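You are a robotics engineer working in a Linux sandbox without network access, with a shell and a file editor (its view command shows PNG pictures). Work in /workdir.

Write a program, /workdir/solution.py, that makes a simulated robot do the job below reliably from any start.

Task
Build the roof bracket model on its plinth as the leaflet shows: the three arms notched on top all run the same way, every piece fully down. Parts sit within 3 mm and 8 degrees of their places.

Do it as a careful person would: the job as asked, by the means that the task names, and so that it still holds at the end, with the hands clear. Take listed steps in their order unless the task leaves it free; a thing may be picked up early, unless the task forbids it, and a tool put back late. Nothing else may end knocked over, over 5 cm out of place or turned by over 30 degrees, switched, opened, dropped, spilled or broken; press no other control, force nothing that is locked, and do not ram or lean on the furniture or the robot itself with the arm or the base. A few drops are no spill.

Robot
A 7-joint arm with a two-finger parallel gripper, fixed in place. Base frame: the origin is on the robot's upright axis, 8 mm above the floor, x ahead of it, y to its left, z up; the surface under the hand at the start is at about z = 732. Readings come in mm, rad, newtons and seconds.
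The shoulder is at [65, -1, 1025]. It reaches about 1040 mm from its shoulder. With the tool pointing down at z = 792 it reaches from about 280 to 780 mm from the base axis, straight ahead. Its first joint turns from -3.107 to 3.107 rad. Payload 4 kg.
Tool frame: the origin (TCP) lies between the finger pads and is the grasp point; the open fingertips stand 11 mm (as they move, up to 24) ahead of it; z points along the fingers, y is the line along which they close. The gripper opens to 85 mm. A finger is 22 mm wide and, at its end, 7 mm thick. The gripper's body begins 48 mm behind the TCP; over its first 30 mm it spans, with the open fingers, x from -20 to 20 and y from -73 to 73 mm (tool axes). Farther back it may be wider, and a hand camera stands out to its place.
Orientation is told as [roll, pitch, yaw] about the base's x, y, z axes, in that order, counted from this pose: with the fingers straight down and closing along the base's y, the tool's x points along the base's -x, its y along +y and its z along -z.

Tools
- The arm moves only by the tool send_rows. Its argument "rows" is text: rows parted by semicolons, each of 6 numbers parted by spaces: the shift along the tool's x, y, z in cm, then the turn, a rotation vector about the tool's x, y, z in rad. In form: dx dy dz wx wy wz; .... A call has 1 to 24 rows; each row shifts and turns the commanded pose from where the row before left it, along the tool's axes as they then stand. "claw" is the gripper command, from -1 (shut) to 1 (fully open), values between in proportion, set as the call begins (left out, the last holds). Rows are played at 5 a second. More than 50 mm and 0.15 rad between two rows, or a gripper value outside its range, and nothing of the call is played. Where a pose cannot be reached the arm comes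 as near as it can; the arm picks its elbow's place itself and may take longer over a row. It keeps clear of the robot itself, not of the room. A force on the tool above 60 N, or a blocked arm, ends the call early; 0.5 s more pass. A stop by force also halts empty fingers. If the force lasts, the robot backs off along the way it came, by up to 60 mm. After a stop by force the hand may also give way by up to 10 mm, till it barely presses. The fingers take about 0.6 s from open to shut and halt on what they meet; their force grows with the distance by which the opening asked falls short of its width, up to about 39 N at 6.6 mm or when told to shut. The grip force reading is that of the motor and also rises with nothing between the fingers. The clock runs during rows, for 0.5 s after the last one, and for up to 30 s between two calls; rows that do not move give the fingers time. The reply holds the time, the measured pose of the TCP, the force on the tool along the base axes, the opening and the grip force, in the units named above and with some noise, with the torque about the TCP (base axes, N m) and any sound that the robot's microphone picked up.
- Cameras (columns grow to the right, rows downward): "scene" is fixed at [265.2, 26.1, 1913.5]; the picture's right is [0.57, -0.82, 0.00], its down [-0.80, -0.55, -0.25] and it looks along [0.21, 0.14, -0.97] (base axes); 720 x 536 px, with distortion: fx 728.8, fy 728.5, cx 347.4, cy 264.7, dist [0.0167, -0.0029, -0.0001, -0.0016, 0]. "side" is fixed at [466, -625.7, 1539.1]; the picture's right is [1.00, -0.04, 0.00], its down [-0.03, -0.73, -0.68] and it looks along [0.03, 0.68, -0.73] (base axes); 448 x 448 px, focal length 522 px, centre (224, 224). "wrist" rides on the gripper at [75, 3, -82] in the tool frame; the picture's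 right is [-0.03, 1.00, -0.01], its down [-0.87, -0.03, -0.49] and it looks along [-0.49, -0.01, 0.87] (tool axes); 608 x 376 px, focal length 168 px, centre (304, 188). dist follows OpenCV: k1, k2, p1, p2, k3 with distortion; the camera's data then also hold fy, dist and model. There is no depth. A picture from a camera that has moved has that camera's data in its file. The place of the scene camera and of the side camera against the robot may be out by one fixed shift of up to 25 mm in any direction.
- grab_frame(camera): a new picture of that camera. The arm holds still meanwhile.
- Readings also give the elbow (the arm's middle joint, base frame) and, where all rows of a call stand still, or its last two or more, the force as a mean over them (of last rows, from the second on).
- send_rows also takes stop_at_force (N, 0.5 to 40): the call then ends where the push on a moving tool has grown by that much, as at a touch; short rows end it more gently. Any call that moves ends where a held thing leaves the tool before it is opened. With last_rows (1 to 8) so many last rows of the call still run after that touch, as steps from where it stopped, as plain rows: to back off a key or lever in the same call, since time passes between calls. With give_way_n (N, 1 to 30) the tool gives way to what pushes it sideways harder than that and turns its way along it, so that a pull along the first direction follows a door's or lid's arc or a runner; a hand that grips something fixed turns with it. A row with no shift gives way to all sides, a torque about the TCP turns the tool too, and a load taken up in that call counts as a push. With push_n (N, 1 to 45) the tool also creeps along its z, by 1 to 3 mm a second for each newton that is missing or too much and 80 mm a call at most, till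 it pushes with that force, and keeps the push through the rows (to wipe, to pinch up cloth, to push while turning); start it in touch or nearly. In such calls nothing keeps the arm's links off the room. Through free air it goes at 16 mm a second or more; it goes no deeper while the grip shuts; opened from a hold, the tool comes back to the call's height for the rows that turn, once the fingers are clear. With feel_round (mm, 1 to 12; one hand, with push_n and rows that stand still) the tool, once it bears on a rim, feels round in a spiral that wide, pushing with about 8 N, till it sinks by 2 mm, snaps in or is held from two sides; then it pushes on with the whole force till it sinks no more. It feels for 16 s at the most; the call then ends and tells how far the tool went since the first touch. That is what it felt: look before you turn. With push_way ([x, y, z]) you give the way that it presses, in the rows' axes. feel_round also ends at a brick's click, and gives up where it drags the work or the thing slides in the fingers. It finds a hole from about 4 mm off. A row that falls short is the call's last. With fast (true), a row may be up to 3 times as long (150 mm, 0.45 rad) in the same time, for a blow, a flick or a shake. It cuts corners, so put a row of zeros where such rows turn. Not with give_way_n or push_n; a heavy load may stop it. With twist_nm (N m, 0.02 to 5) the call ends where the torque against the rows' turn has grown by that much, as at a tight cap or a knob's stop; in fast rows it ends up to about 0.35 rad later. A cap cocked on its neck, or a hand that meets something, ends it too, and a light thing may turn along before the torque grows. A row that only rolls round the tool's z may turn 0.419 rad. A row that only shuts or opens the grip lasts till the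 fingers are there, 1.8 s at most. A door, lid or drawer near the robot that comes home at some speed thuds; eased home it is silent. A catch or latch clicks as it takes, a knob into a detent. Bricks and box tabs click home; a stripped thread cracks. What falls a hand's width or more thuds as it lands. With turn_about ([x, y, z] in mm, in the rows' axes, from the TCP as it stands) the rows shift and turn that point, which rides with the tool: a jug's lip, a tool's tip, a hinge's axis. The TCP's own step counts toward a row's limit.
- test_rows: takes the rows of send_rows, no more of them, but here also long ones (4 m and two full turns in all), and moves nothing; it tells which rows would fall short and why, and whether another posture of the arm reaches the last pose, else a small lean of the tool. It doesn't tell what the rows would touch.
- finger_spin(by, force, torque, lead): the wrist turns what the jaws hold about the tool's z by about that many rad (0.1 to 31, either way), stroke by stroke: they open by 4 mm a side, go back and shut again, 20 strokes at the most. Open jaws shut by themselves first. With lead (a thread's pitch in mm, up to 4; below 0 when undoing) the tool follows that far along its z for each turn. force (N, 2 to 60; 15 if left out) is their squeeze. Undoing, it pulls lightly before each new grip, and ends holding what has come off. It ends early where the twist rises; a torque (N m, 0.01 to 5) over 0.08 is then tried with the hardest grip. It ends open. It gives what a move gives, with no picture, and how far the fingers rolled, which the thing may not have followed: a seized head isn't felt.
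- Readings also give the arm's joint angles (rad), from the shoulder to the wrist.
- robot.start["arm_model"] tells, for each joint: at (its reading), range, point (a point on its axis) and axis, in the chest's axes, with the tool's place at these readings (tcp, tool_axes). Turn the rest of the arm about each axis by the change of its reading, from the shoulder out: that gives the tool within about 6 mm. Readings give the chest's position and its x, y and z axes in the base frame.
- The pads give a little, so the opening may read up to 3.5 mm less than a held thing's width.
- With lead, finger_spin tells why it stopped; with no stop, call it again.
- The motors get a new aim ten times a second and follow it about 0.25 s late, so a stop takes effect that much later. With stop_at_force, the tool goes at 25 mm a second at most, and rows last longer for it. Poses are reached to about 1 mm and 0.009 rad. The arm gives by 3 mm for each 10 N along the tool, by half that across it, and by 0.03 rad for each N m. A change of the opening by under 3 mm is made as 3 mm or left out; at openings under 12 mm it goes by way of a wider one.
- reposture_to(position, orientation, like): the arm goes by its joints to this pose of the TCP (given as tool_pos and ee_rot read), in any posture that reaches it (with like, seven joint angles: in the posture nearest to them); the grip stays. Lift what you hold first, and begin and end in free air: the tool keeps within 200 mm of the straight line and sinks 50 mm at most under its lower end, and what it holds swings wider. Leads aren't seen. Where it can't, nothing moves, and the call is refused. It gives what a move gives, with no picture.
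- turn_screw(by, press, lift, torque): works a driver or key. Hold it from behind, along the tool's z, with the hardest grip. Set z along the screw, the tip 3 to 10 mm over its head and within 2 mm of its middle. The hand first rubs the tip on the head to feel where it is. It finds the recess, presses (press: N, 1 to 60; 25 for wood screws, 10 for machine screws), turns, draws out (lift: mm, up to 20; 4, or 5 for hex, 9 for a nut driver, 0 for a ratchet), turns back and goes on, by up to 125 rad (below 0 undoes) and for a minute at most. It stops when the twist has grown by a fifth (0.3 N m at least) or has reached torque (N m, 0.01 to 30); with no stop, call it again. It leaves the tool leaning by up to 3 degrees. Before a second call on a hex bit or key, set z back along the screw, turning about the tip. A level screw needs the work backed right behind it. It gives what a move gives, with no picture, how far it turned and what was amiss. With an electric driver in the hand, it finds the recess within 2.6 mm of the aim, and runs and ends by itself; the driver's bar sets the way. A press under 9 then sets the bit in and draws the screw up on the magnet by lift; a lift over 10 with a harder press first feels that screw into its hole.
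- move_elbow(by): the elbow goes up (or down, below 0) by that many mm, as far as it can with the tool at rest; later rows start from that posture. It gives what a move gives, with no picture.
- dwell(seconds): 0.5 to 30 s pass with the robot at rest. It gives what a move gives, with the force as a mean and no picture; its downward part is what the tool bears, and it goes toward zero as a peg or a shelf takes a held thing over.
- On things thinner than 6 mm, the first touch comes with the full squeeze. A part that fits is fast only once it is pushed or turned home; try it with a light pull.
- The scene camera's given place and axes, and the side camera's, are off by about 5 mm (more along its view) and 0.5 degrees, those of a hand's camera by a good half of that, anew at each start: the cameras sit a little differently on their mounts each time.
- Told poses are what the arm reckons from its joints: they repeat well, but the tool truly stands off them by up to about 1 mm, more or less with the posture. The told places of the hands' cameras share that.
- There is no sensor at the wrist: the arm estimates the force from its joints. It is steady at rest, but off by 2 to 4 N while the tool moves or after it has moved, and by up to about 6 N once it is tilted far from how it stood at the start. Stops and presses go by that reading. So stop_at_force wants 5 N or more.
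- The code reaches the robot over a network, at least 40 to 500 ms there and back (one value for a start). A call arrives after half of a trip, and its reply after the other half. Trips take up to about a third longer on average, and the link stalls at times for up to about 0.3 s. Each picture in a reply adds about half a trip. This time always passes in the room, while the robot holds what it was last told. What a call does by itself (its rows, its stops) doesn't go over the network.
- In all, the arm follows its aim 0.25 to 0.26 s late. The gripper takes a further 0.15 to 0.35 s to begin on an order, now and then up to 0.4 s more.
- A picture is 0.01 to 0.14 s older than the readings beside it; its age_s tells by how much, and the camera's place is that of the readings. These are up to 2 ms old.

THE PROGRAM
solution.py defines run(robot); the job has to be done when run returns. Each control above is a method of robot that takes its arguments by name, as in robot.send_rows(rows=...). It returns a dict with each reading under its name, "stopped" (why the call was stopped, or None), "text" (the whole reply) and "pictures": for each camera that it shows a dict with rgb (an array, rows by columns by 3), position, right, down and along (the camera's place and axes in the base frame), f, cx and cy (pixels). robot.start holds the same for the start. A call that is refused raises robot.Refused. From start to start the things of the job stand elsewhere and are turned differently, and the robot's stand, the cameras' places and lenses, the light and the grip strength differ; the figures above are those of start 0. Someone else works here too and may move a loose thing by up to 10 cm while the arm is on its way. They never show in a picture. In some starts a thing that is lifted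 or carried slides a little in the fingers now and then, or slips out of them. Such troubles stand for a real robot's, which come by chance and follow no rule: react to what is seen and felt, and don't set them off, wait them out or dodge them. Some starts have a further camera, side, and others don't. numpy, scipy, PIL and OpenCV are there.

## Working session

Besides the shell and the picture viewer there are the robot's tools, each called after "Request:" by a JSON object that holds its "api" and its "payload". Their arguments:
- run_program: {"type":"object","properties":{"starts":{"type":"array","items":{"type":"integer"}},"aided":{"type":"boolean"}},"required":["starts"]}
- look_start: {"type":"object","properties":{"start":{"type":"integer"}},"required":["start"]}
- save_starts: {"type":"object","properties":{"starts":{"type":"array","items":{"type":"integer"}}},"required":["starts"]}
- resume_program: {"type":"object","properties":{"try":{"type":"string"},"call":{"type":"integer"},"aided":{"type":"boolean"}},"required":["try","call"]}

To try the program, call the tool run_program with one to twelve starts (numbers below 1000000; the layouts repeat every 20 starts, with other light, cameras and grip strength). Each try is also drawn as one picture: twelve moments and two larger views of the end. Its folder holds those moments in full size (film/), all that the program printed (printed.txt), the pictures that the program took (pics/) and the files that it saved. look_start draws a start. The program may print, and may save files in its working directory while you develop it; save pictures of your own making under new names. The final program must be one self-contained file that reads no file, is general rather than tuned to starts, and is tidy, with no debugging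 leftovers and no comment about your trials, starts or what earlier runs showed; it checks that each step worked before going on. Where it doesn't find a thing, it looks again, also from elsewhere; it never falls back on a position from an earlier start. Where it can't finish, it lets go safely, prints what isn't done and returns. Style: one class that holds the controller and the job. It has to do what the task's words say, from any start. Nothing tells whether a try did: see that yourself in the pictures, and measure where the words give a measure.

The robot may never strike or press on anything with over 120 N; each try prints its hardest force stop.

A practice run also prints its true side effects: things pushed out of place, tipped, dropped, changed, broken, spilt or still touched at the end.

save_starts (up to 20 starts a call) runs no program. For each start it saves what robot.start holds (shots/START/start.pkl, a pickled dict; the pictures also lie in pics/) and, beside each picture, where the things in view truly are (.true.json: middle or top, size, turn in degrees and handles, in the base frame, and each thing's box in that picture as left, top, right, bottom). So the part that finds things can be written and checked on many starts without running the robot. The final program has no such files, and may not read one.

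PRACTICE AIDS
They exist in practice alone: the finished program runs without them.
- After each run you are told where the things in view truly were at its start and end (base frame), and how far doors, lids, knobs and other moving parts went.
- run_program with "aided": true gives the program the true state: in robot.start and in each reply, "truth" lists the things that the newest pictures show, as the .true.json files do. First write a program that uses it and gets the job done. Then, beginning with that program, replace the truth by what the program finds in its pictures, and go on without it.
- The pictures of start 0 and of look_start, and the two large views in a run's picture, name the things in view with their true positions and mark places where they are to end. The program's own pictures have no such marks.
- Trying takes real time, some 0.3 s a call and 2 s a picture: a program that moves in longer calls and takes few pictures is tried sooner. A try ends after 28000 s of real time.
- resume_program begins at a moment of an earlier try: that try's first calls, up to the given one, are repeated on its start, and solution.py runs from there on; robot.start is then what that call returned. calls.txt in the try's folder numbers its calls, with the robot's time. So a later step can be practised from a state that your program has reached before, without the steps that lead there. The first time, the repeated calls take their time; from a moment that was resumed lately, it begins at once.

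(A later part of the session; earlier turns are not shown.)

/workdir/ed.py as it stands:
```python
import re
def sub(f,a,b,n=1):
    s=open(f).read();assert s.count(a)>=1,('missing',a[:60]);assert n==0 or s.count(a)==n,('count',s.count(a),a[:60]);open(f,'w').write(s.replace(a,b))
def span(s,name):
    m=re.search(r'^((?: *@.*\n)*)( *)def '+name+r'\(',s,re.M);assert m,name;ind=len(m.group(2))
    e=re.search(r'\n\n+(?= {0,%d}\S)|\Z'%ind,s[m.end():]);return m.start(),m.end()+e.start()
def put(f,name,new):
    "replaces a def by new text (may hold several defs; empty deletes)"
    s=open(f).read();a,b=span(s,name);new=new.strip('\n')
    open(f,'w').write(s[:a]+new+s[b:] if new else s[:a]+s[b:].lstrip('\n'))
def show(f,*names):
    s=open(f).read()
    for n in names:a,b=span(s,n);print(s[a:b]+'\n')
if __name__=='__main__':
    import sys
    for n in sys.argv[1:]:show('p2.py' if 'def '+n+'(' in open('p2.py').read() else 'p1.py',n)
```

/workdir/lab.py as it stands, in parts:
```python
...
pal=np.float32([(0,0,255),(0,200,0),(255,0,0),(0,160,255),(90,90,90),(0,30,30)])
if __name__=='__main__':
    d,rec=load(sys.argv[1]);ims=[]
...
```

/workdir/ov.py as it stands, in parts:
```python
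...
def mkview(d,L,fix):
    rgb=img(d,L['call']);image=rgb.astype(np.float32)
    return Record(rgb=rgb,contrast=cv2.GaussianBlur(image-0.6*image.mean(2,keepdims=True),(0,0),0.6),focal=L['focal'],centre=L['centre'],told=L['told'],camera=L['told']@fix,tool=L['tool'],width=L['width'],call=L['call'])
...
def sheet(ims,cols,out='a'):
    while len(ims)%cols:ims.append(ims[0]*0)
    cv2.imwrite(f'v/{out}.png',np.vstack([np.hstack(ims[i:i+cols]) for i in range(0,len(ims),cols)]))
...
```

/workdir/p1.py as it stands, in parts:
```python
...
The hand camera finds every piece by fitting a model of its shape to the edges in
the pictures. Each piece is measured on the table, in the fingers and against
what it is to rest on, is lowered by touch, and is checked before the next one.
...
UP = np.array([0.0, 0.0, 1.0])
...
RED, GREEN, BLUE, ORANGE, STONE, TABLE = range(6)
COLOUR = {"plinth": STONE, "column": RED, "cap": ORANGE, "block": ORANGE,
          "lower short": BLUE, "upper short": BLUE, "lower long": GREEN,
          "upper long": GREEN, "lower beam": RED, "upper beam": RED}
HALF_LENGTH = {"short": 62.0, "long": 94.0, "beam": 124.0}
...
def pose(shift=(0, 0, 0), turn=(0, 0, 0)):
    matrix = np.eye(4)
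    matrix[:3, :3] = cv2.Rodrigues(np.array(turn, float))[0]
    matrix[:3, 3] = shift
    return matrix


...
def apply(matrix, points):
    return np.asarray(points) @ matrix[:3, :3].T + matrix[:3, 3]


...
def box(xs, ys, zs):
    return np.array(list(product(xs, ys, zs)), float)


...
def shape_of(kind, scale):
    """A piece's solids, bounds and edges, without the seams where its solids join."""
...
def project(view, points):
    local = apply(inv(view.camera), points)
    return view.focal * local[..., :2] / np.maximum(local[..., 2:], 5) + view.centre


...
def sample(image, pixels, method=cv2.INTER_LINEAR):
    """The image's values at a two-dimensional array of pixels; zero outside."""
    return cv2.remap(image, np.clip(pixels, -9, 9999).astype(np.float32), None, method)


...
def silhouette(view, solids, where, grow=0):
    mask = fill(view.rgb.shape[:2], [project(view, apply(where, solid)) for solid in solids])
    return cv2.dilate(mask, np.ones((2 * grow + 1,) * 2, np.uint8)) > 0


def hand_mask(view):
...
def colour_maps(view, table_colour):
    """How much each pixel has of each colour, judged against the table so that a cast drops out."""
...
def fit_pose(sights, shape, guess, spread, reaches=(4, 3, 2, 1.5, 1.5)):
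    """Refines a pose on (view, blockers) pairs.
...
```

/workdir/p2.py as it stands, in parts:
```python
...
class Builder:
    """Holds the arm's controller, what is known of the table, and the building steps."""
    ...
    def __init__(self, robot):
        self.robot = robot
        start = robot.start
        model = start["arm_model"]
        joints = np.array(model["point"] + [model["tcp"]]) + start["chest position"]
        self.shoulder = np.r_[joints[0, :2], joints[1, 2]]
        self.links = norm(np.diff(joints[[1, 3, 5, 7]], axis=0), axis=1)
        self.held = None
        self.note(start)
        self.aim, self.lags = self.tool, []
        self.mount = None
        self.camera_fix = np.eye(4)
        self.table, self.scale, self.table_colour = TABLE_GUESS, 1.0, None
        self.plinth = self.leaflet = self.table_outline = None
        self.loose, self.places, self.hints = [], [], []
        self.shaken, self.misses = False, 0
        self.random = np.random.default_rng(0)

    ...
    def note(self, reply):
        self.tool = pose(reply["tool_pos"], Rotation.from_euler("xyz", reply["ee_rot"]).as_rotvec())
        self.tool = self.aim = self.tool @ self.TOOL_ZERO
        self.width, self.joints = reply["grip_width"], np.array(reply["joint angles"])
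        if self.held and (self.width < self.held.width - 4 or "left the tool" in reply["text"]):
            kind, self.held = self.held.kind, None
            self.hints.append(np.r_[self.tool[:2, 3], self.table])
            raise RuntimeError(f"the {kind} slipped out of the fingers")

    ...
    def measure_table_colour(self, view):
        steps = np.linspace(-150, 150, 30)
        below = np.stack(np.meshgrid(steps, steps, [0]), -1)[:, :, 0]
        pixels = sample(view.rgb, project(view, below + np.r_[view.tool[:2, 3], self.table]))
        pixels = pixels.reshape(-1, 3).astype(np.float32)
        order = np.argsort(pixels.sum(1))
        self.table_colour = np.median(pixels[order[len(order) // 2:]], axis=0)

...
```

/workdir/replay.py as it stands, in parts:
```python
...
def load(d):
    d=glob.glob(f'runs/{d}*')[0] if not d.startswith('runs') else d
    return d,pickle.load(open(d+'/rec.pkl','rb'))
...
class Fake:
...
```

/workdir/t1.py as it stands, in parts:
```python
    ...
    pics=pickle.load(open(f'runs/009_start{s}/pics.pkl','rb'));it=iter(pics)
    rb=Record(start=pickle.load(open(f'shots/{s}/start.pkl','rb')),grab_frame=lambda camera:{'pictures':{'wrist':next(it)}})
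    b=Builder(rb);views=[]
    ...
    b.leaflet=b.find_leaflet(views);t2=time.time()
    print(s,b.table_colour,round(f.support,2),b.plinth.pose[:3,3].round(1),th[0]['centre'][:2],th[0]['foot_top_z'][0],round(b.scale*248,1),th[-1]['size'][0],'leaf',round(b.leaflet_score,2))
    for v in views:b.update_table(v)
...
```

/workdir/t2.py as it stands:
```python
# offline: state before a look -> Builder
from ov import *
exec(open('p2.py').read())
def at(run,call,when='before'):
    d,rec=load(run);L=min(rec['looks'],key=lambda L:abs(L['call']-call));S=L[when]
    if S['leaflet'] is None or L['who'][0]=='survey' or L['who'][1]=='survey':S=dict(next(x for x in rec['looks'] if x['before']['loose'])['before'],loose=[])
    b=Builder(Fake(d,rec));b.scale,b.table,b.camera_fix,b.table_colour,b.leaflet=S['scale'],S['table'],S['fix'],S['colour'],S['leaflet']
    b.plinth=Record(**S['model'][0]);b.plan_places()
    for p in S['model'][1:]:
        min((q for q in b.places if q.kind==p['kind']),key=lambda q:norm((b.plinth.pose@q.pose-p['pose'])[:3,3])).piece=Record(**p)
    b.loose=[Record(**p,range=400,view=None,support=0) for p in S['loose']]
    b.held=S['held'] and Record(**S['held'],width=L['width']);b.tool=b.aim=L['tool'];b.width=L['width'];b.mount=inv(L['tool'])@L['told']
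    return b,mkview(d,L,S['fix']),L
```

Request:
{"api": "run_program", "payload": {"starts": [3,5,6,7,8,9,10,11], "aided": true}}

```text
start 3: the program ran to its end; ended at 97 s after 48 calls; force stops 0; side effects: gong post is still touched; picture: runs/017_start3/film.png
truly, at the start (base frame, mm): stone plinth middle [541.0, 26.0, 772.0], turned -165.0 degrees; model column middle [526.0, 170.0, 784.0], turned 37.0 degrees; large cap block middle [691.0, 15.0, 766.0], turned -131.0 degrees; lower short arm middle [681.0, 197.0, 768.0], turned -85.0 degrees; upper short arm middle [661.0, -133.0, 768.0], turned 168.0 degrees; small bearing block middle [344.0, 329.0, 761.0], turned -125.0 degrees; small bearing block middle [325.0, 463.0, 761.0], turned 1.0 degrees; small bearing block middle [586.0, 198.0, 761.0], turned 36.0 degrees; small bearing block middle [421.0, 231.0, 761.0], turned -39.0 degrees; lower long arm middle [545.0, 376.0, 768.0], turned -97.0 degrees; upper long arm middle [637.0, -414.0, 768.0], turned -59.0 degrees; small bearing block middle [581.0, -167.0, 761.0], turned -114.0 degrees; small bearing block middle [662.0, -238.0, 761.0], turned -98.0 degrees; small bearing block middle [540.0, -238.0, 761.0], turned 153.0 degrees; small bearing block middle [400.0, -239.0, 761.0], turned -11.0 degrees; lower roof beam middle [367.0, 0.0, 764.0], turned 101.0 degrees
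truly, at the end (base frame, mm): stone plinth middle [541.0, 26.0, 772.0], turned -165.0 degrees; model column middle [526.0, 171.0, 834.0], turned 38.0 degrees; large cap block middle [691.0, 15.0, 766.0], turned -131.0 degrees; lower short arm middle [681.0, 197.0, 768.0], turned -85.0 degrees; upper short arm middle [661.0, -133.0, 768.0], turned 168.0 degrees; small bearing block middle [344.0, 329.0, 761.0], turned -125.0 degrees; small bearing block middle [325.0, 463.0, 761.0], turned 1.0 degrees; small bearing block middle [586.0, 198.0, 761.0], turned 36.0 degrees; small bearing block middle [421.0, 231.0, 761.0], turned -39.0 degrees; lower long arm middle [545.0, 376.0, 768.0], turned -97.0 degrees; upper long arm middle [637.0, -414.0, 768.0], turned -59.0 degrees; small bearing block middle [581.0, -167.0, 761.0], turned -114.0 degrees; small bearing block middle [662.0, -238.0, 761.0], turned -98.0 degrees; small bearing block middle [540.0, -238.0, 761.0], turned 153.0 degrees; small bearing block middle [400.0, -239.0, 761.0], turned -11.0 degrees; lower roof beam middle [367.0, 0.0, 764.0], turned 101.0 degrees
)
    ~~~~~~~~~~~~~~~~~^^^^^^^^^^^^^
  File "solution.py", line 1737, in g
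    r = f(s, *a, **k)
  File "solution.py", line 1333, in measure_held
    held.sights = held.sights * steady + sights
                  ~~~~~~~~~~~~^~~~~~~~
TypeError: can't multiply sequence by non-int of type 'numpy.bool'

start 5: the program ran to its end; ended at 86 s after 51 calls; force stops 0; side effects: gong arm10 is still touched; picture: runs/017_start5/film.png
truly, at the start (base frame, mm): stone plinth middle [325.0, 445.0, 763.0], turned -40.0 degrees; model column middle [171.0, 544.0, 774.0], turned 149.0 degrees; large cap block middle [232.0, 617.0, 758.0], turned -90.0 degrees; lower short arm middle [107.0, 577.0, 759.0], turned 86.0 degrees; upper short arm middle [364.0, 332.0, 759.0], turned 49.0 degrees; small bearing block middle [683.0, 387.0, 753.0], turned -41.0 degrees; small bearing block middle [115.0, 367.0, 753.0], turned 81.0 degrees; small bearing block middle [534.0, 297.0, 753.0], turned 50.0 degrees; small bearing block middle [20.0, 645.0, 753.0], turned -135.0 degrees; lower long arm middle [421.0, 531.0, 759.0], turned -54.0 degrees; upper long arm middle [-80.0, 532.0, 759.0], turned -58.0 degrees; small bearing block middle [124.0, 797.0, 753.0], turned -36.0 degrees; small bearing block middle [326.0, 191.0, 753.0], turned 19.0 degrees; small bearing block middle [646.0, 181.0, 753.0], turned 17.0 degrees; small bearing block middle [424.0, 309.0, 753.0], turned -141.0 degrees; lower roof beam middle [216.0, 692.0, 756.0], turned -24.0 degrees
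truly, at the end (base frame, mm): stone plinth middle [325.0, 445.0, 763.0], turned -40.0 degrees; model column middle [171.0, 544.0, 774.0], turned 149.0 degrees; large cap block middle [232.0, 617.0, 758.0], turned -90.0 degrees; lower short arm middle [107.0, 577.0, 759.0], turned 86.0 degrees; upper short arm middle [364.0, 332.0, 759.0], turned 49.0 degrees; small bearing block middle [683.0, 387.0, 753.0], turned -41.0 degrees; small bearing block middle [115.0, 367.0, 753.0], turned 81.0 degrees; small bearing block middle [534.0, 297.0, 753.0], turned 50.0 degrees; small bearing block middle [20.0, 645.0, 753.0], turned -135.0 degrees; lower long arm middle [421.0, 530.0, 807.0], turned -55.0 degrees; upper long arm middle [-80.0, 532.0, 759.0], turned -58.0 degrees; small bearing block middle [124.0, 797.0, 753.0], turned -36.0 degrees; small bearing block middle [326.0, 191.0, 753.0], turned 19.0 degrees; small bearing block middle [646.0, 181.0, 753.0], turned 17.0 degrees; small bearing block middle [424.0, 309.0, 753.0], turned -141.0 degrees; lower roof beam middle [216.0, 692.0, 756.0], turned -24.0 degrees
)
    ~~~~~~~~~~~~~~~~~^^^^^^^^^^^^^
  File "solution.py", line 1737, in g
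    r = f(s, *a, **k)
  File "solution.py", line 1333, in measure_held
    held.sights = held.sights * steady + sights
                  ~~~~~~~~~~~~^~~~~~~~
TypeError: can't multiply sequence by non-int of type 'numpy.bool'

start 6: the program ran to its end; ended at 84 s after 60 calls; force stops 0; side effects: none; picture: runs/017_start6/film.png
truly, at the start (base frame, mm): stone plinth middle [420.0, 359.0, 771.0], turned 27.0 degrees; model column middle [450.0, 251.0, 782.0], turned -19.0 degrees; large cap block middle [841.0, -9.0, 766.0], turned -131.0 degrees; lower short arm middle [373.0, 168.0, 767.0], turned 12.0 degrees; upper short arm middle [335.0, 495.0, 767.0], turned -5.0 degrees; small bearing block middle [341.0, 647.0, 760.0], turned -17.0 degrees; small bearing block middle [223.0, 302.0, 760.0], turned 59.0 degrees; small bearing block middle [533.0, 461.0, 760.0], turned 166.0 degrees; small bearing block middle [221.0, 653.0, 760.0], turned -166.0 degrees; lower long arm middle [564.0, 189.0, 767.0], turned -146.0 degrees; upper long arm middle [717.0, 158.0, 767.0], turned -145.0 degrees; small bearing block middle [457.0, 44.0, 760.0], turned 156.0 degrees; small bearing block middle [821.0, -85.0, 760.0], turned 69.0 degrees; small bearing block middle [708.0, 246.0, 760.0], turned -69.0 degrees; small bearing block middle [557.0, 357.0, 760.0], turned -123.0 degrees; lower roof beam middle [104.0, 474.0, 764.0], turned 146.0 degrees
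truly, at the end (base frame, mm): stone plinth middle [420.0, 359.0, 771.0], turned 27.0 degrees; model column middle [450.0, 251.0, 782.0], turned -19.0 degrees; large cap block middle [841.0, -9.0, 766.0], turned -131.0 degrees; lower short arm middle [373.0, 168.0, 767.0], turned 12.0 degrees; upper short arm middle [335.0, 495.0, 767.0], turned -5.0 degrees; small bearing block middle [341.0, 647.0, 760.0], turned -17.0 degrees; small bearing block middle [223.0, 302.0, 760.0], turned 59.0 degrees; small bearing block middle [533.0, 461.0, 760.0], turned 166.0 degrees; small bearing block middle [221.0, 653.0, 760.0], turned -166.0 degrees; lower long arm middle [564.0, 189.0, 767.0], turned -146.0 degrees; upper long arm middle [717.0, 158.0, 767.0], turned -145.0 degrees; small bearing block middle [457.0, 44.0, 760.0], turned 156.0 degrees; small bearing block middle [821.0, -85.0, 760.0], turned 69.0 degrees; small bearing block middle [708.0, 246.0, 760.0], turned -69.0 degrees; small bearing block middle [557.0, 357.0, 760.0], turned -123.0 degrees; lower roof beam middle [104.0, 474.0, 764.0], turned 146.0 degrees
Stopped: the plinth and the leaflet were not both found.
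Not built: the whole model.

start 7: the program ran to its end; ended at 84 s after 50 calls; force stops 0; side effects: gong post is still touched; picture: runs/017_start7/film.png
truly, at the start (base frame, mm): stone plinth middle [591.0, 250.0, 763.0], turned -45.0 degrees; model column middle [303.0, 164.0, 775.0], turned -143.0 degrees; large cap block middle [803.0, -42.0, 758.0], turned -82.0 degrees; lower short arm middle [704.0, 83.0, 759.0], turned -50.0 degrees; upper short arm middle [271.0, 606.0, 759.0], turned -19.0 degrees; small bearing block middle [461.0, 211.0, 753.0], turned 158.0 degrees; small bearing block middle [433.0, 367.0, 753.0], turned 40.0 degrees; small bearing block middle [190.0, 313.0, 753.0], turned -19.0 degrees; small bearing block middle [635.0, 514.0, 753.0], turned 106.0 degrees; lower long arm middle [631.0, -33.0, 759.0], turned -179.0 degrees; upper long arm middle [542.0, 93.0, 759.0], turned -6.0 degrees; small bearing block middle [566.0, -221.0, 753.0], turned -37.0 degrees; small bearing block middle [518.0, 386.0, 753.0], turned 99.0 degrees; small bearing block middle [750.0, -229.0, 753.0], turned -142.0 degrees; small bearing block middle [747.0, 119.0, 753.0], turned 30.0 degrees; lower roof beam middle [308.0, 310.0, 756.0], turned 111.0 degrees
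truly, at the end (base frame, mm): stone plinth middle [591.0, 250.0, 763.0], turned -45.0 degrees; model column middle [302.0, 164.0, 825.0], turned -143.0 degrees; large cap block middle [803.0, -42.0, 758.0], turned -82.0 degrees; lower short arm middle [704.0, 83.0, 759.0], turned -50.0 degrees; upper short arm middle [271.0, 606.0, 759.0], turned -19.0 degrees; small bearing block middle [461.0, 211.0, 753.0], turned 158.0 degrees; small bearing block middle [433.0, 367.0, 753.0], turned 40.0 degrees; small bearing block middle [190.0, 313.0, 753.0], turned -19.0 degrees; small bearing block middle [635.0, 514.0, 753.0], turned 106.0 degrees; lower long arm middle [631.0, -33.0, 759.0], turned -179.0 degrees; upper long arm middle [542.0, 93.0, 759.0], turned -6.0 degrees; small bearing block middle [566.0, -221.0, 753.0], turned -37.0 degrees; small bearing block middle [518.0, 386.0, 753.0], turned 99.0 degrees; small bearing block middle [750.0, -229.0, 753.0], turned -142.0 degrees; small bearing block middle [747.0, 119.0, 753.0], turned 30.0 degrees; lower roof beam middle [308.0, 310.0, 756.0], turned 111.0 degrees
)
    ~~~~~~~~~~~~~~~~~^^^^^^^^^^^^^
  File "solution.py", line 1737, in g
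    r = f(s, *a, **k)
  File "solution.py", line 1333, in measure_held
    held.sights = held.sights * steady + sights
                  ~~~~~~~~~~~~^~~~~~~~
TypeError: can't multiply sequence by non-int of type 'numpy.bool'

start 8: the program ran to its end; ended at 73 s after 46 calls; force stops 0; side effects: gong post is still touched; picture: runs/017_start8/film.png
truly, at the start (base frame, mm): stone plinth middle [382.0, 365.0, 760.0], turned -68.0 degrees; model column middle [315.0, 188.0, 771.0], turned -177.0 degrees; large cap block middle [385.0, 213.0, 756.0], turned 26.0 degrees; lower short arm middle [508.0, 461.0, 757.0], turned -78.0 degrees; upper short arm middle [634.0, 78.0, 757.0], turned 139.0 degrees; small bearing block middle [172.0, 502.0, 751.0], turned 165.0 degrees; small bearing block middle [476.0, 575.0, 751.0], turned 105.0 degrees; small bearing block middle [99.0, 645.0, 751.0], turned 165.0 degrees; small bearing block middle [356.0, 600.0, 751.0], turned 118.0 degrees; lower long arm middle [417.0, 36.0, 757.0], turned -46.0 degrees; upper long arm middle [137.0, 722.0, 757.0], turned -79.0 degrees; small bearing block middle [518.0, -4.0, 751.0], turned -82.0 degrees; small bearing block middle [612.0, 325.0, 751.0], turned -168.0 degrees; small bearing block middle [517.0, 242.0, 751.0], turned -44.0 degrees; small bearing block middle [467.0, 279.0, 751.0], turned -95.0 degrees; lower roof beam middle [800.0, 163.0, 754.0], turned 91.0 degrees
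truly, at the end (base frame, mm): stone plinth middle [382.0, 365.0, 760.0], turned -68.0 degrees; model column middle [314.0, 187.0, 821.0], turned -177.0 degrees; large cap block middle [385.0, 213.0, 756.0], turned 26.0 degrees; lower short arm middle [508.0, 461.0, 757.0], turned -78.0 degrees; upper short arm middle [634.0, 78.0, 757.0], turned 139.0 degrees; small bearing block middle [172.0, 502.0, 751.0], turned 165.0 degrees; small bearing block middle [476.0, 575.0, 751.0], turned 105.0 degrees; small bearing block middle [99.0, 645.0, 751.0], turned 165.0 degrees; small bearing block middle [356.0, 600.0, 751.0], turned 118.0 degrees; lower long arm middle [417.0, 36.0, 757.0], turned -46.0 degrees; upper long arm middle [137.0, 722.0, 757.0], turned -79.0 degrees; small bearing block middle [518.0, -4.0, 751.0], turned -82.0 degrees; small bearing block middle [612.0, 325.0, 751.0], turned -168.0 degrees; small bearing block middle [517.0, 242.0, 751.0], turned -44.0 degrees; small bearing block middle [467.0, 279.0, 751.0], turned -95.0 degrees; lower roof beam middle [800.0, 163.0, 754.0], turned 91.0 degrees
)
    ~~~~~~~~~~~~~~~~~^^^^^^^^^^^^^
  File "solution.py", line 1737, in g
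    r = f(s, *a, **k)
  File "solution.py", line 1333, in measure_held
    held.sights = held.sights * steady + sights
                  ~~~~~~~~~~~~^~~~~~~~
TypeError: can't multiply sequence by non-int of type 'numpy.bool'

start 9: the program ran to its end; ended at 90 s after 51 calls; force stops 0; side effects: gong post is still touched; picture: runs/017_start9/film.png
truly, at the start (base frame, mm): stone plinth middle [429.0, -96.0, 754.0], turned 152.0 degrees; model column middle [568.0, 12.0, 765.0], turned -116.0 degrees; large cap block middle [364.0, -540.0, 749.0], turned 55.0 degrees; lower short arm middle [644.0, -30.0, 750.0], turned 63.0 degrees; upper short arm middle [506.0, 105.0, 750.0], turned 3.0 degrees; small bearing block middle [406.0, 237.0, 744.0], turned 179.0 degrees; small bearing block middle [324.0, 70.0, 744.0], turned -29.0 degrees; small bearing block middle [474.0, 397.0, 744.0], turned 0.0 degrees; small bearing block middle [394.0, 421.0, 744.0], turned 143.0 degrees; lower long arm middle [543.0, 498.0, 750.0], turned -90.0 degrees; upper long arm middle [497.0, -259.0, 750.0], turned -11.0 degrees; small bearing block middle [388.0, -313.0, 744.0], turned -153.0 degrees; small bearing block middle [328.0, -258.0, 744.0], turned 127.0 degrees; small bearing block middle [556.0, -71.0, 744.0], turned 5.0 degrees; small bearing block middle [580.0, -155.0, 744.0], turned 21.0 degrees; lower roof beam middle [677.0, 438.0, 747.0], turned -44.0 degrees
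truly, at the end (base frame, mm): stone plinth middle [429.0, -96.0, 754.0], turned 152.0 degrees; model column middle [567.0, 13.0, 816.0], turned -116.0 degrees; large cap block middle [364.0, -540.0, 749.0], turned 55.0 degrees; lower short arm middle [644.0, -30.0, 750.0], turned 63.0 degrees; upper short arm middle [506.0, 105.0, 750.0], turned 3.0 degrees; small bearing block middle [406.0, 237.0, 744.0], turned 179.0 degrees; small bearing block middle [324.0, 70.0, 744.0], turned -29.0 degrees; small bearing block middle [474.0, 397.0, 744.0], turned 0.0 degrees; small bearing block middle [394.0, 421.0, 744.0], turned 143.0 degrees; lower long arm middle [543.0, 498.0, 750.0], turned -90.0 degrees; upper long arm middle [497.0, -259.0, 750.0], turned -11.0 degrees; small bearing block middle [388.0, -313.0, 744.0], turned -153.0 degrees; small bearing block middle [328.0, -258.0, 744.0], turned 127.0 degrees; small bearing block middle [556.0, -71.0, 744.0], turned 5.0 degrees; small bearing block middle [580.0, -155.0, 744.0], turned 21.0 degrees; lower roof beam middle [677.0, 438.0, 747.0], turned -44.0 degrees
)
    ~~~~~~~~~~~~~~~~~^^^^^^^^^^^^^
  File "solution.py", line 1737, in g
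    r = f(s, *a, **k)
  File "solution.py", line 1333, in measure_held
    held.sights = held.sights * steady + sights
                  ~~~~~~~~~~~~^~~~~~~~
TypeError: can't multiply sequence by non-int of type 'numpy.bool'

start 10: the program ran to its end; ended at 136 s after 89 calls; force stops 0; side effects: gong post is still touched; picture: runs/017_start10/film.png
truly, at the start (base frame, mm): stone plinth middle [364.0, 399.0, 758.0], turned -129.0 degrees; model column middle [345.0, 201.0, 770.0], turned -53.0 degrees; large cap block middle [633.0, 308.0, 753.0], turned 26.0 degrees; lower short arm middle [576.0, 163.0, 754.0], turned 98.0 degrees; upper short arm middle [708.0, 364.0, 754.0], turned 122.0 degrees; small bearing block middle [209.0, 293.0, 748.0], turned -3.0 degrees; small bearing block middle [367.0, 657.0, 748.0], turned 51.0 degrees; small bearing block middle [137.0, 574.0, 748.0], turned 144.0 degrees; small bearing block middle [351.0, 588.0, 748.0], turned -179.0 degrees; lower long arm middle [7.0, 535.0, 754.0], turned 58.0 degrees; upper long arm middle [87.0, 448.0, 754.0], turned -114.0 degrees; small bearing block middle [820.0, 71.0, 748.0], turned 152.0 degrees; small bearing block middle [770.0, 88.0, 748.0], turned 77.0 degrees; small bearing block middle [696.0, 150.0, 748.0], turned 32.0 degrees; small bearing block middle [477.0, 39.0, 748.0], turned -148.0 degrees; lower roof beam middle [230.0, 446.0, 751.0], turned 52.0 degrees
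truly, at the end (base frame, mm): stone plinth middle [364.0, 399.0, 758.0], turned -129.0 degrees; model column middle [344.0, 202.0, 819.0], turned -53.0 degrees; large cap block middle [633.0, 308.0, 753.0], turned 26.0 degrees; lower short arm middle [576.0, 163.0, 754.0], turned 98.0 degrees; upper short arm middle [708.0, 364.0, 754.0], turned 122.0 degrees; small bearing block middle [209.0, 293.0, 748.0], turned -3.0 degrees; small bearing block middle [367.0, 657.0, 748.0], turned 51.0 degrees; small bearing block middle [137.0, 574.0, 748.0], turned 144.0 degrees; small bearing block middle [351.0, 588.0, 748.0], turned -179.0 degrees; lower long arm middle [7.0, 535.0, 754.0], turned 58.0 degrees; upper long arm middle [87.0, 448.0, 754.0], turned -114.0 degrees; small bearing block middle [820.0, 71.0, 748.0], turned 152.0 degrees; small bearing block middle [770.0, 88.0, 748.0], turned 77.0 degrees; small bearing block middle [696.0, 150.0, 748.0], turned 32.0 degrees; small bearing block middle [477.0, 39.0, 748.0], turned -148.0 degrees; lower roof beam middle [230.0, 446.0, 751.0], turned 52.0 degrees
)
    ~~~~~~~~~~~~~~~~~^^^^^^^^^^^^^
  File "solution.py", line 1737, in g
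    r = f(s, *a, **k)
  File "solution.py", line 1333, in measure_held
    held.sights = held.sights * steady + sights
                  ~~~~~~~~~~~~^~~~~~~~
TypeError: can't multiply sequence by non-int of type 'numpy.bool'

start 11: the program ran to its end; ended at 84 s after 56 calls; force stops 0; side effects: gong post is still touched; picture: runs/017_start11/film.png
truly, at the start (base frame, mm): stone plinth middle [530.0, 271.0, 758.0], turned -53.0 degrees; model column middle [439.0, 98.0, 770.0], turned -2.0 degrees; large cap block middle [109.0, 545.0, 753.0], turned 50.0 degrees; lower short arm middle [348.0, 485.0, 754.0], turned -155.0 degrees; upper short arm middle [609.0, 167.0, 754.0], turned 65.0 degrees; small bearing block middle [180.0, 337.0, 748.0], turned 42.0 degrees; small bearing block middle [456.0, 550.0, 748.0], turned -129.0 degrees; small bearing block middle [498.0, -66.0, 748.0], turned 168.0 degrees; small bearing block middle [256.0, 402.0, 748.0], turned 173.0 degrees; lower long arm middle [209.0, 682.0, 754.0], turned -6.0 degrees; upper long arm middle [374.0, 167.0, 754.0], turned 17.0 degrees; small bearing block middle [593.0, -173.0, 748.0], turned 121.0 degrees; small bearing block middle [646.0, 123.0, 748.0], turned -135.0 degrees; small bearing block middle [545.0, 55.0, 748.0], turned 20.0 degrees; small bearing block middle [698.0, 186.0, 748.0], turned 15.0 degrees; lower roof beam middle [640.0, -6.0, 751.0], turned -131.0 degrees
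truly, at the end (base frame, mm): stone plinth middle [530.0, 271.0, 758.0], turned -53.0 degrees; model column middle [492.0, 32.0, 819.0], turned -6.0 degrees; large cap block middle [109.0, 545.0, 753.0], turned 50.0 degrees; lower short arm middle [348.0, 485.0, 754.0], turned -155.0 degrees; upper short arm middle [609.0, 167.0, 754.0], turned 65.0 degrees; small bearing block middle [180.0, 337.0, 748.0], turned 42.0 degrees; small bearing block middle [456.0, 550.0, 748.0], turned -129.0 degrees; small bearing block middle [498.0, -66.0, 748.0], turned 168.0 degrees; small bearing block middle [256.0, 402.0, 748.0], turned 173.0 degrees; lower long arm middle [209.0, 682.0, 754.0], turned -6.0 degrees; upper long arm middle [374.0, 167.0, 754.0], turned 17.0 degrees; small bearing block middle [593.0, -173.0, 748.0], turned 121.0 degrees; small bearing block middle [646.0, 123.0, 748.0], turned -135.0 degrees; small bearing block middle [545.0, 55.0, 748.0], turned 20.0 degrees; small bearing block middle [698.0, 186.0, 748.0], turned 15.0 degrees; lower roof beam middle [640.0, -6.0, 751.0], turned -131.0 degrees
)
    ~~~~~~~~~~~~~~~~~^^^^^^^^^^^^^
  File "solution.py", line 1737, in g
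    r = f(s, *a, **k)
  File "solution.py", line 1333, in measure_held
    held.sights = held.sights * steady + sights
                  ~~~~~~~~~~~~^~~~~~~~
TypeError: can't multiply sequence by non-int of type 'numpy.bool'
```

```bash
cd /workdir && python3 - <<'E'
from ed import *
sub('p2.py',"held.sights = held.sights * steady + sights","held.sights = held.sights + sights if steady else sights")
E
for s in 3 5 6 7 8 9 10 11; do echo "== $s $(grep -c ' sup ' runs/017_start$s/log.txt) $(grep -c 'T?' runs/017_start$s/log.txt)"; grep " cal " runs/017_start$s/log.txt | tail -1| cut -c1-190; done; grep " cal " runs/017_start6/log.txt runs/017_start10/log.txt | cut -c1-120; cat m.py | head -20
```

```text
== 3 16 1
[37 64s]  cal 15 (541.2,25.6,749.5 y14.7 t0.0) scale 1.07 fix [-0.27 1.79 -0.17 | -0.12 0.09 0.30] T[stone plint [0.2, -0.4, -0.6] y-0.3 t0]
== 5 16 1
[39 54s]  cal 15 (325.4,444.3,742.5 y50.2 t0.0) scale 0.99 fix [-0.39 -2.74 -2.43 | 0.24 0.04 -0.15] T[stone plint [0.4, -0.7, -0.1] y0.2 t0]
== 6 0 0
== 7 16 1
[39 57s]  cal 15 (591.0,249.6,740.4 y44.9 t0.0) scale 1.06 fix [2.05 0.80 2.66 | 0.12 0.03 -0.04] T[stone plint [-0.0, -0.4, -1.0] y-0.1 t0]
== 8 16 1
[35 48s]  cal 15 (381.7,365.3,740.7 y22.4 t0.0) scale 0.94 fix [-2.21 2.30 1.64 | 0.09 -0.01 -0.35] T[stone plint [-0.3, 0.3, -0.1] y0.4 t0]
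== 9 17 2
[40 64s]  cal 15 (429.3,-95.5,734.2 y61.7 t0.0) scale 0.97 fix [-2.46 0.93 -8.42 | 0.12 0.19 0.20] T[stone plint [0.3, 0.5, 0.1] y-0.3 t0]
== 10 16 1
[78 111s]  cal 31 (364.8,398.9,736.9 y51.3 t0.0) scale 1.04 fix [1.91 2.09 2.04 | 0.10 0.14 0.11] T[stone plint [0.8, -0.1, 0.3] y0.3 t0]
== 11 16 1
[42 57s]  cal 15 (529.6,272.1,737.2 y37.3 t0.0) scale 1.01 fix [-2.47 -0.85 -0.65 | 0.28 0.36 -0.45] T[stone plint [-0.4, 1.1, -0.1] y0.3 t0]
runs/017_start10/log.txt:[59 77s]  cal 1 (362.4,396.6,736.5 y51.3 t0.0) scale 1.05 fix [-0.01 -0.01 0.00 | 0.08 -0.07 -0
runs/017_start10/log.txt:[59 77s]  cal 24 (364.7,398.6,738.3 y51.3 t0.0) scale 1.04 fix [2.48 3.24 1.40 | 0.19 0.06 0.09
runs/017_start10/log.txt:[78 111s]  cal 31 (364.8,398.9,736.9 y51.3 t0.0) scale 1.04 fix [1.91 2.09 2.04 | 0.10 0.14 0.1
import cv2,sys,numpy as np
# usage: m.py out cols scale [crop=x0,y0,x1,y1] files...
out,cols,sc=sys.argv[1],int(sys.argv[2]),float(sys.argv[3]);fs=sys.argv[4:];crop=None
if fs[0].startswith('crop='):crop=[int(x) for x in fs[0][5:].split(',')];fs=fs[1:]
ims=[]
for f in fs:
    im=cv2.imread(f)
    if crop:im=im[crop[1]:crop[3],crop[0]:crop[2]]
    im=cv2.resize(im,None,fx=sc,fy=sc,interpolation=cv2.INTER_CUBIC if sc>1 else cv2.INTER_AREA)
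    cv2.putText(im,f.split('/')[-1][:-4],(3,12),0,.45,(255,255,0),1);ims.append(im)
h=max(i.shape[0] for i in ims);w=max(i.shape[1] for i in ims)
ims=[cv2.copyMakeBorder(i,0,h-i.shape[0],0,w-i.shape[1],0) for i in ims]
while len(ims)%cols:ims.append(ims[0]*0)
cv2.imwrite('/workdir/v/'+out+'.png',np.vstack([np.hstack(ims[i:i+cols]) for i in range(0,len(ims),cols)]))
```

```bash
cd /workdir && cat > /tmp/a.py <<'E'
import sys;sys.path.insert(0,'.')
from t2 import *
ims=[]
for run in('017_start6','017_start10'):
    d,rec=load(run);b=Builder(Fake(d,rec));V=[mkview(d,L,np.eye(4)) for L in rec['looks'][:8]];b.measure_table_colour(V[3]);print(b.table_colour)
    T=[t for t in rec['start']['truth'] if 'plinth' in t['name']][0]
    v=min(V,key=lambda v:norm(project(v,np.array(T['centre']))-v.centre))
    u=project(v,apply(pose(T['centre'],np.radians(T['yaw'])*UP),box((-50,0,50),(-50,50),[0]))).astype(int);print((v.rgb[u[:,1],u[:,0]]/b.table_colour).round(2).tolist())
    ims+=[v.rgb[...,::-1],cv2.cvtColor((colour_maps(v,b.table_colour)[STONE]*255).astype(np.uint8),8)]
sheet(ims,2)
E
python3 /tmp/a.py; grep " cal \|T?" runs/017_start9/log.txt | cut -c1-170
```

```text
[171. 171. 102.]
[[0.6700000166893005, 0.6800000071525574, 0.9599999785423279], [0.6899999976158142, 0.7099999785423279, 1.0399999618530273], [0.6100000143051147, 0.6200000047683716, 0.8799999952316284], [0.8100000023841858, 0.8199999928474426, 1.2000000476837158], [0.800000011920929, 0.8100000023841858, 1.1699999570846558], [0.6399999856948853, 0.6499999761581421, 0.949999988079071]]
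[156. 134. 112.]
[[0.6499999761581421, 0.7200000286102295, 0.8500000238418579], [0.5899999737739563, 0.6600000262260437, 0.7799999713897705], [0.7300000190734863, 0.8100000023841858, 0.949999988079071], [0.49000000953674316, 0.5299999713897705, 0.6100000143051147], [0.8600000143051147, 0.9599999785423279, 1.1200000047683716], [0.6399999856948853, 0.7200000286102295, 0.8299999833106995]]
[20 29s]  cal 1 (433.7,-96.6,735.7 y61.8 t0.0) scale 0.95 fix [0.00 -0.01 0.00 | 0.05 0.04 0.02] T[stone plint [4.7, -0.6, 1.1] y-0.2 t0]
[20 29s]  cal 8 (429.9,-96.3,725.9 y61.6 t0.0) scale 0.97 fix [-0.60 -1.94 -1.03 | 0.14 0.05 0.26] T[stone plint [0.9, -0.3, -8.1] y-0.4 t0]
[40 64s]  cal 15 (429.3,-95.5,734.2 y61.7 t0.0) scale 0.97 fix [-2.46 0.93 -8.42 | 0.12 0.19 0.20] T[stone plint [0.3, 0.5, 0.1] y-0.3 t0]
[40 64s]   upper beam(631.3,-507.8,734.1 y146.0 t0.0) sup 0.78 rng 473 T?
[40 64s]   upper beam(662.2,710.1,734.2 y25.4 t0.0) sup 0.65 rng 612 T?
```

View /workdir/v/a.png

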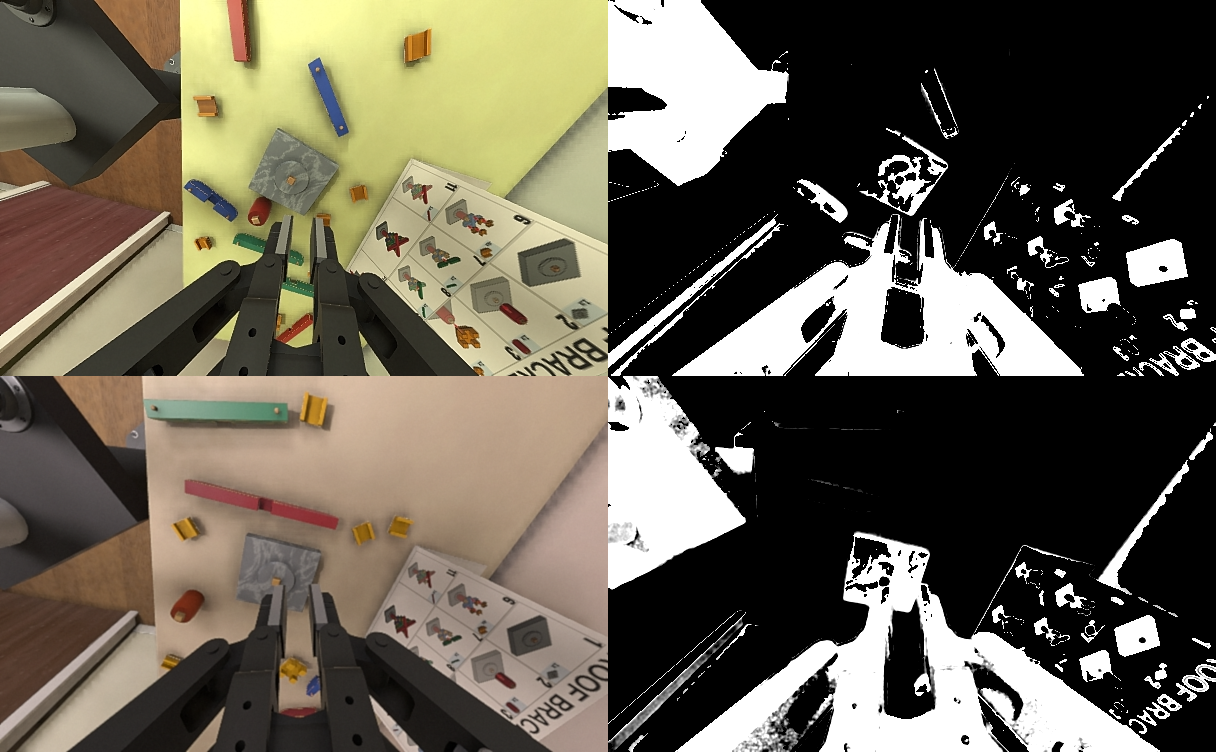

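Request:
{"api": "save_starts", "payload": {"starts": [100,101,102,103,104,105,106,107,108,109,110,111,112,113,114,115,116,117,118,119]}}

```text
shots/100: start.pkl, pics/000_scene.true.json, pics/000_wrist.true.json, pics/000_side.true.json
shots/101: start.pkl, pics/000_scene.true.json, pics/000_wrist.true.json, pics/000_side.true.json
shots/102: start.pkl, pics/000_scene.true.json, pics/000_wrist.true.json, pics/000_side.true.json
shots/103: start.pkl, pics/000_scene.true.json, pics/000_wrist.true.json, pics/000_side.true.json
shots/104: start.pkl, pics/000_scene.true.json, pics/000_wrist.true.json, pics/000_side.true.json
shots/105: start.pkl, pics/000_scene.true.json, pics/000_wrist.true.json, pics/000_side.true.json
shots/106: start.pkl, pics/000_scene.true.json, pics/000_wrist.true.json, pics/000_side.true.json
shots/107: start.pkl, pics/000_scene.true.json, pics/000_wrist.true.json, pics/000_side.true.json
shots/108: start.pkl, pics/000_scene.true.json, pics/000_wrist.true.json, pics/000_side.true.json
shots/109: start.pkl, pics/000_scene.true.json, pics/000_wrist.true.json, pics/000_side.true.json
shots/110: start.pkl, pics/000_scene.true.json, pics/000_wrist.true.json, pics/000_side.true.json
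shots/111: start.pkl, pics/000_scene.true.json, pics/000_wrist.true.json, pics/000_side.true.json
shots/112: start.pkl, pics/000_scene.true.json, pics/000_wrist.true.json, pics/000_side.true.json
shots/113: start.pkl, pics/000_scene.true.json, pics/000_wrist.true.json, pics/000_side.true.json
shots/114: start.pkl, pics/000_scene.true.json, pics/000_wrist.true.json, pics/000_side.true.json
shots/115: start.pkl, pics/000_scene.true.json, pics/000_wrist.true.json, pics/000_side.true.json
shots/116: start.pkl, pics/000_scene.true.json, pics/000_wrist.true.json, pics/000_side.true.json
shots/117: start.pkl, pics/000_scene.true.json, pics/000_wrist.true.json, pics/000_side.true.json
shots/118: start.pkl, pics/000_scene.true.json, pics/000_wrist.true.json, pics/000_side.true.json
shots/119: start.pkl, pics/000_scene.true.json, pics/000_wrist.true.json, pics/000_side.true.json
```

Request:
{"api": "save_starts", "payload": {"starts": [120,121,122,123,124,125,126,127,128,129,130,131,132,133,134,135,136,137,138,139]}}

```text
shots/120: start.pkl, pics/000_scene.true.json, pics/000_wrist.true.json, pics/000_side.true.json
shots/121: start.pkl, pics/000_scene.true.json, pics/000_wrist.true.json, pics/000_side.true.json
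shots/122: start.pkl, pics/000_scene.true.json, pics/000_wrist.true.json, pics/000_side.true.json
shots/123: start.pkl, pics/000_scene.true.json, pics/000_wrist.true.json, pics/000_side.true.json
shots/124: start.pkl, pics/000_scene.true.json, pics/000_wrist.true.json, pics/000_side.true.json
shots/125: start.pkl, pics/000_scene.true.json, pics/000_wrist.true.json, pics/000_side.true.json
shots/126: start.pkl, pics/000_scene.true.json, pics/000_wrist.true.json, pics/000_side.true.json
shots/127: start.pkl, pics/000_scene.true.json, pics/000_wrist.true.json, pics/000_side.true.json
shots/128: start.pkl, pics/000_scene.true.json, pics/000_wrist.true.json, pics/000_side.true.json
shots/129: start.pkl, pics/000_scene.true.json, pics/000_wrist.true.json, pics/000_side.true.json
shots/130: start.pkl, pics/000_scene.true.json, pics/000_wrist.true.json, pics/000_side.true.json
shots/131: start.pkl, pics/000_scene.true.json, pics/000_wrist.true.json, pics/000_side.true.json
shots/132: start.pkl, pics/000_scene.true.json, pics/000_wrist.true.json, pics/000_side.true.json
shots/133: start.pkl, pics/000_scene.true.json, pics/000_wrist.true.json, pics/000_side.true.json
shots/134: start.pkl, pics/000_scene.true.json, pics/000_wrist.true.json, pics/000_side.true.json
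shots/135: start.pkl, pics/000_scene.true.json, pics/000_wrist.true.json, pics/000_side.true.json
shots/136: start.pkl, pics/000_scene.true.json, pics/000_wrist.true.json, pics/000_side.true.json
shots/137: start.pkl, pics/000_scene.true.json, pics/000_wrist.true.json, pics/000_side.true.json
shots/138: start.pkl, pics/000_scene.true.json, pics/000_wrist.true.json, pics/000_side.true.json
shots/139: start.pkl, pics/000_scene.true.json, pics/000_wrist.true.json, pics/000_side.true.json
```

```bash
cd /workdir && python3 - <<'E'
import json
for s in (6,106,126):
    T=json.load(open(f'shots/{s}/pics/000_scene.true.json'));T=T if isinstance(T,list) else T.get('things',T)
    print(s,[(t['name'][:9],t['centre'],t['size'][0]) for t in T[:3]])
E
python3 m.py a 6 0.42 $(for s in 6 106 126 10 110 130 0 100 120 1 101 121 3 103 123 9 109 129 12 112 132 15 115 135; do echo shots/$s/pics/000_wrist.png; done)
```

```text
6 [('stone pli', [420.0, 359.0, 771.0], 143.0), ('model col', [450.0, 251.0, 782.0], 45.0), ('large cap', [841.0, -9.0, 766.0], 55.0)]
106 [('stone pli', [420.0, 359.0, 771.0], 143.0), ('model col', [450.0, 251.0, 782.0], 45.0), ('large cap', [841.0, -9.0, 766.0], 55.0)]
126 [('stone pli', [420.0, 359.0, 771.0], 143.0), ('model col', [450.0, 251.0, 782.0], 45.0), ('large cap', [841.0, -9.0, 766.0], 55.0)]
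```

View /workdir/v/a.png

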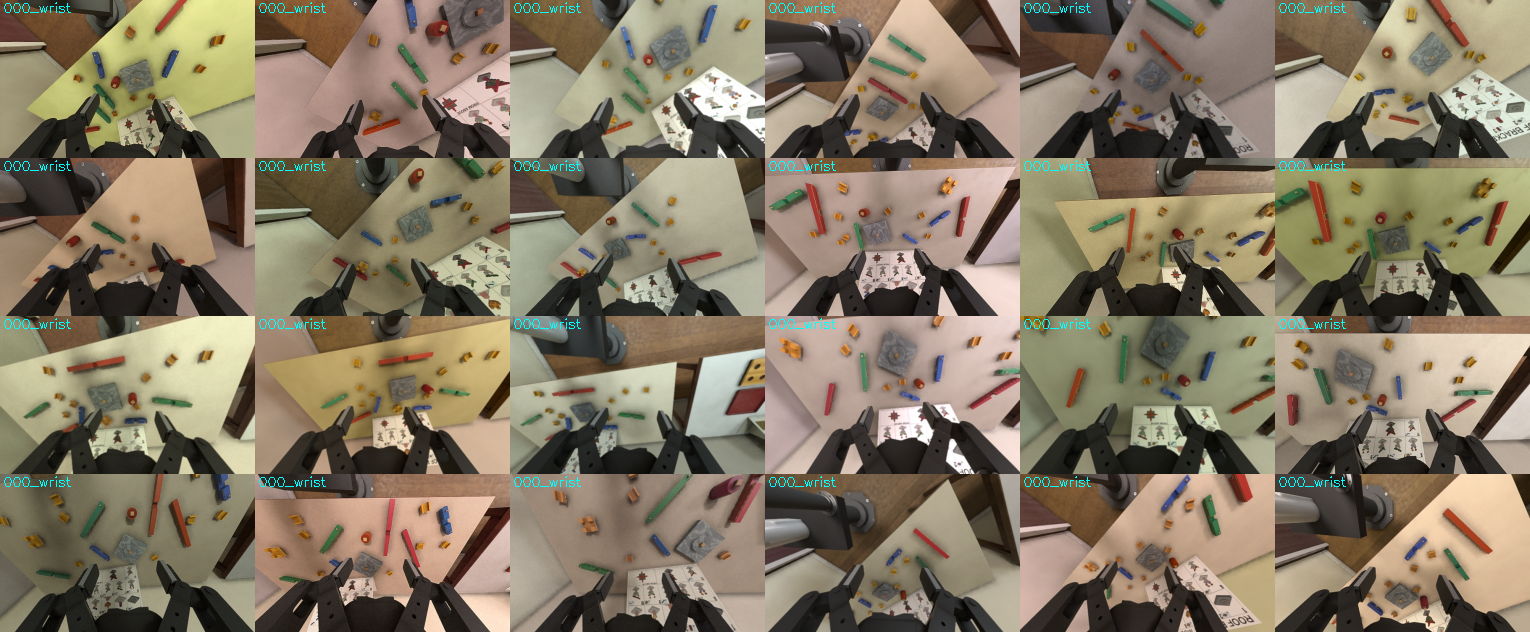

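```bash
cd /workdir && cat > col.py <<'E'
import pickle,json,glob
exec(open('p1.py').read())
NAMES={'stone plinth':'plinth','model column':'column','large cap block':'cap','small bearing block':'block','lower short arm':'lower short','upper short arm':'upper short','lower long arm':'lower long','upper long arm':'upper long','lower roof beam':'lower beam'}
def shots():
  for d in sorted(glob.glob('shots/*'),key=lambda d:int(d[6:])):
    S=pickle.load(open(d+'/start.pkl','rb'));p=S['pictures']['wrist']
    told=pose(p['position'],Rotation.from_matrix(np.c_[p['right'],p['down'],p['along']]).as_rotvec())
    tool=pose(S['tool_pos'],Rotation.from_euler('xyz',S['ee_rot']).as_rotvec())@np.diag([-1.,1,-1,1]);image=p['rgb'].astype(np.float32)
    v=Record(rgb=p['rgb'],contrast=cv2.GaussianBlur(image-0.6*image.mean(2,keepdims=True),(0,0),0.6),focal=p['f'],centre=np.array([p['cx'],p['cy']])-.5,camera=told,tool=tool,width=85)
    T=json.load(open(d+'/pics/000_scene.true.json'));T=T if isinstance(T,list) else T['things'];sc=round(T[0]['size'][0]/140,2);z=T[0]['foot_top_z'][0];hm=hand_mask(v);M=[]
    for t in T:
        k=NAMES[t['name']];sh=shape_of(k,sc);P=pose([*t['centre'][:2],z],np.radians(t['yaw'])*UP)
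        if apply(inv(told),P[:3,3])[2]<60 or norm(P[:2,3]-told[:2,3])>1.3*(told[2,3]-z):continue
        f=fit_pose([(v,[])],sh,P,(5,5,.3,.002,.002,.03),(5,4,3,2))
        m=cv2.erode((silhouette(v,sh.solids,f.pose)&~hm).astype(np.uint8),np.ones((3,3)))>0
        if m.sum()>40 and f.support>.5:M.append((k,m))
    g=np.stack(np.meshgrid(*[np.linspace(-150,150,30)]*2,[0]),-1)[:,:,0];px=sample(v.rgb*~hm[...,None],project(v,g+np.r_[T[0]['centre'][:2],z]-.0)).reshape(-1,3).astype(np.float32)
    ring=np.zeros(hm.shape,bool)
    for k,m in M:ring|=(cv2.dilate(m.astype(np.uint8),np.ones((25,25)))>0)&~(cv2.dilate(m.astype(np.uint8),np.ones((15,15)))>0)
    if not M:continue
    px=v.rgb[ring&~hm].astype(np.float32);tc=np.median(px[np.argsort(px.sum(1))[len(px)//2:]],axis=0)
    yield d[6:],v,tc,M,ring&~hm
if __name__=='__main__':
  im=np.full((700,1440,3),255,np.uint8);C={RED:(0,0,220),GREEN:(0,160,0),BLUE:(220,0,0),ORANGE:(0,160,255),STONE:(90,90,90)};bad=[];br=[]
  for x in range(-90,271,30):cv2.line(im,((x+90)*4,0),((x+90)*4,700),(220,)*3);cv2.putText(im,str(x),((x+90)*4,12),0,.45,(0,0,0))
  for y in range(10):cv2.line(im,(0,700-y*70),(1440,700-y*70),(220,)*3);cv2.putText(im,str(y/10),(0,700-y*70),0,.45,(0,0,0))
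  for n,v,tc,M,ring in shots():
    I=cv2.GaussianBlur(v.rgb.astype(np.float32),(0,0),.8)/tc;r,g,b=np.moveaxis(I,2,0);w,y=r-(g+b)/2,.866*(g-b);H=(np.degrees(np.arctan2(y,w))+90)%360-90;S=np.hypot(w,y)/(I.max(2)+.05);cm=colour_maps(v,tc)
    for k,m in M:
        h=np.percentile(H[m],(15,50,85));s=np.percentile(S[m],(15,50,85));P=lambda a,b:(int((a+90)*4),int(700-b*700));c=C[COLOUR[k]]
        cv2.line(im,P(h[0],s[1]),P(h[2],s[1]),c);cv2.circle(im,P(h[1],s[1]),2,c,-1)
        if (cm[COLOUR[k]][m]>.9).mean()<.8:bad.append((n,k,round(float((cm[COLOUR[k]][m]>.9).mean()),2)))
        if k=='plinth':br.append(round(float(np.percentile(r[m],92)),2))
    if cm[TABLE][ring].mean()<.8:bad.append((n,'table',round(float(cm[TABLE][ring].mean()),2)))
  print(bad,sorted(br));cv2.imwrite('v/a.png',im)
E
python3 col.py
```

```text
[('3', 'lower short', 0.67), ('3', 'upper short', 0.75), ('6', 'block', 0.68), ('9', 'upper short', 0.72), ('11', 'column', 0.78), ('12', 'plinth', 0.73), ('13', 'plinth', 0.32), ('106', 'lower short', 0.8), ('115', 'plinth', 0.77), ('116', 'lower short', 0.75), ('120', 'column', 0.73), ('121', 'lower long', 0.73), ('124', 'plinth', 0.28), ('125', 'plinth', 0.64), ('125', 'table', 0.78), ('128', 'plinth', 0.72), ('130', 'column', 0.79), ('132', 'plinth', 0.59), ('132', 'column', 0.75), ('133', 'block', 0.75), ('134', 'plinth', 0.74)] [0.46, 0.47, 0.5, 0.51, 0.52, 0.53, 0.53, 0.55, 0.56, 0.56, 0.57, 0.58, 0.58, 0.59, 0.59, 0.6, 0.6, 0.6, 0.6, 0.6, 0.61, 0.61, 0.62, 0.63, 0.63, 0.64, 0.65, 0.66, 0.66, 0.67, 0.67, 0.67, 0.67, 0.67, 0.68, 0.7, 0.71, 0.72, 0.72, 0.73, 0.75, 0.75, 0.76, 0.76, 0.77, 0.77, 0.79, 0.81, 0.82, 0.85, 0.86, 0.87, 0.89]
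```

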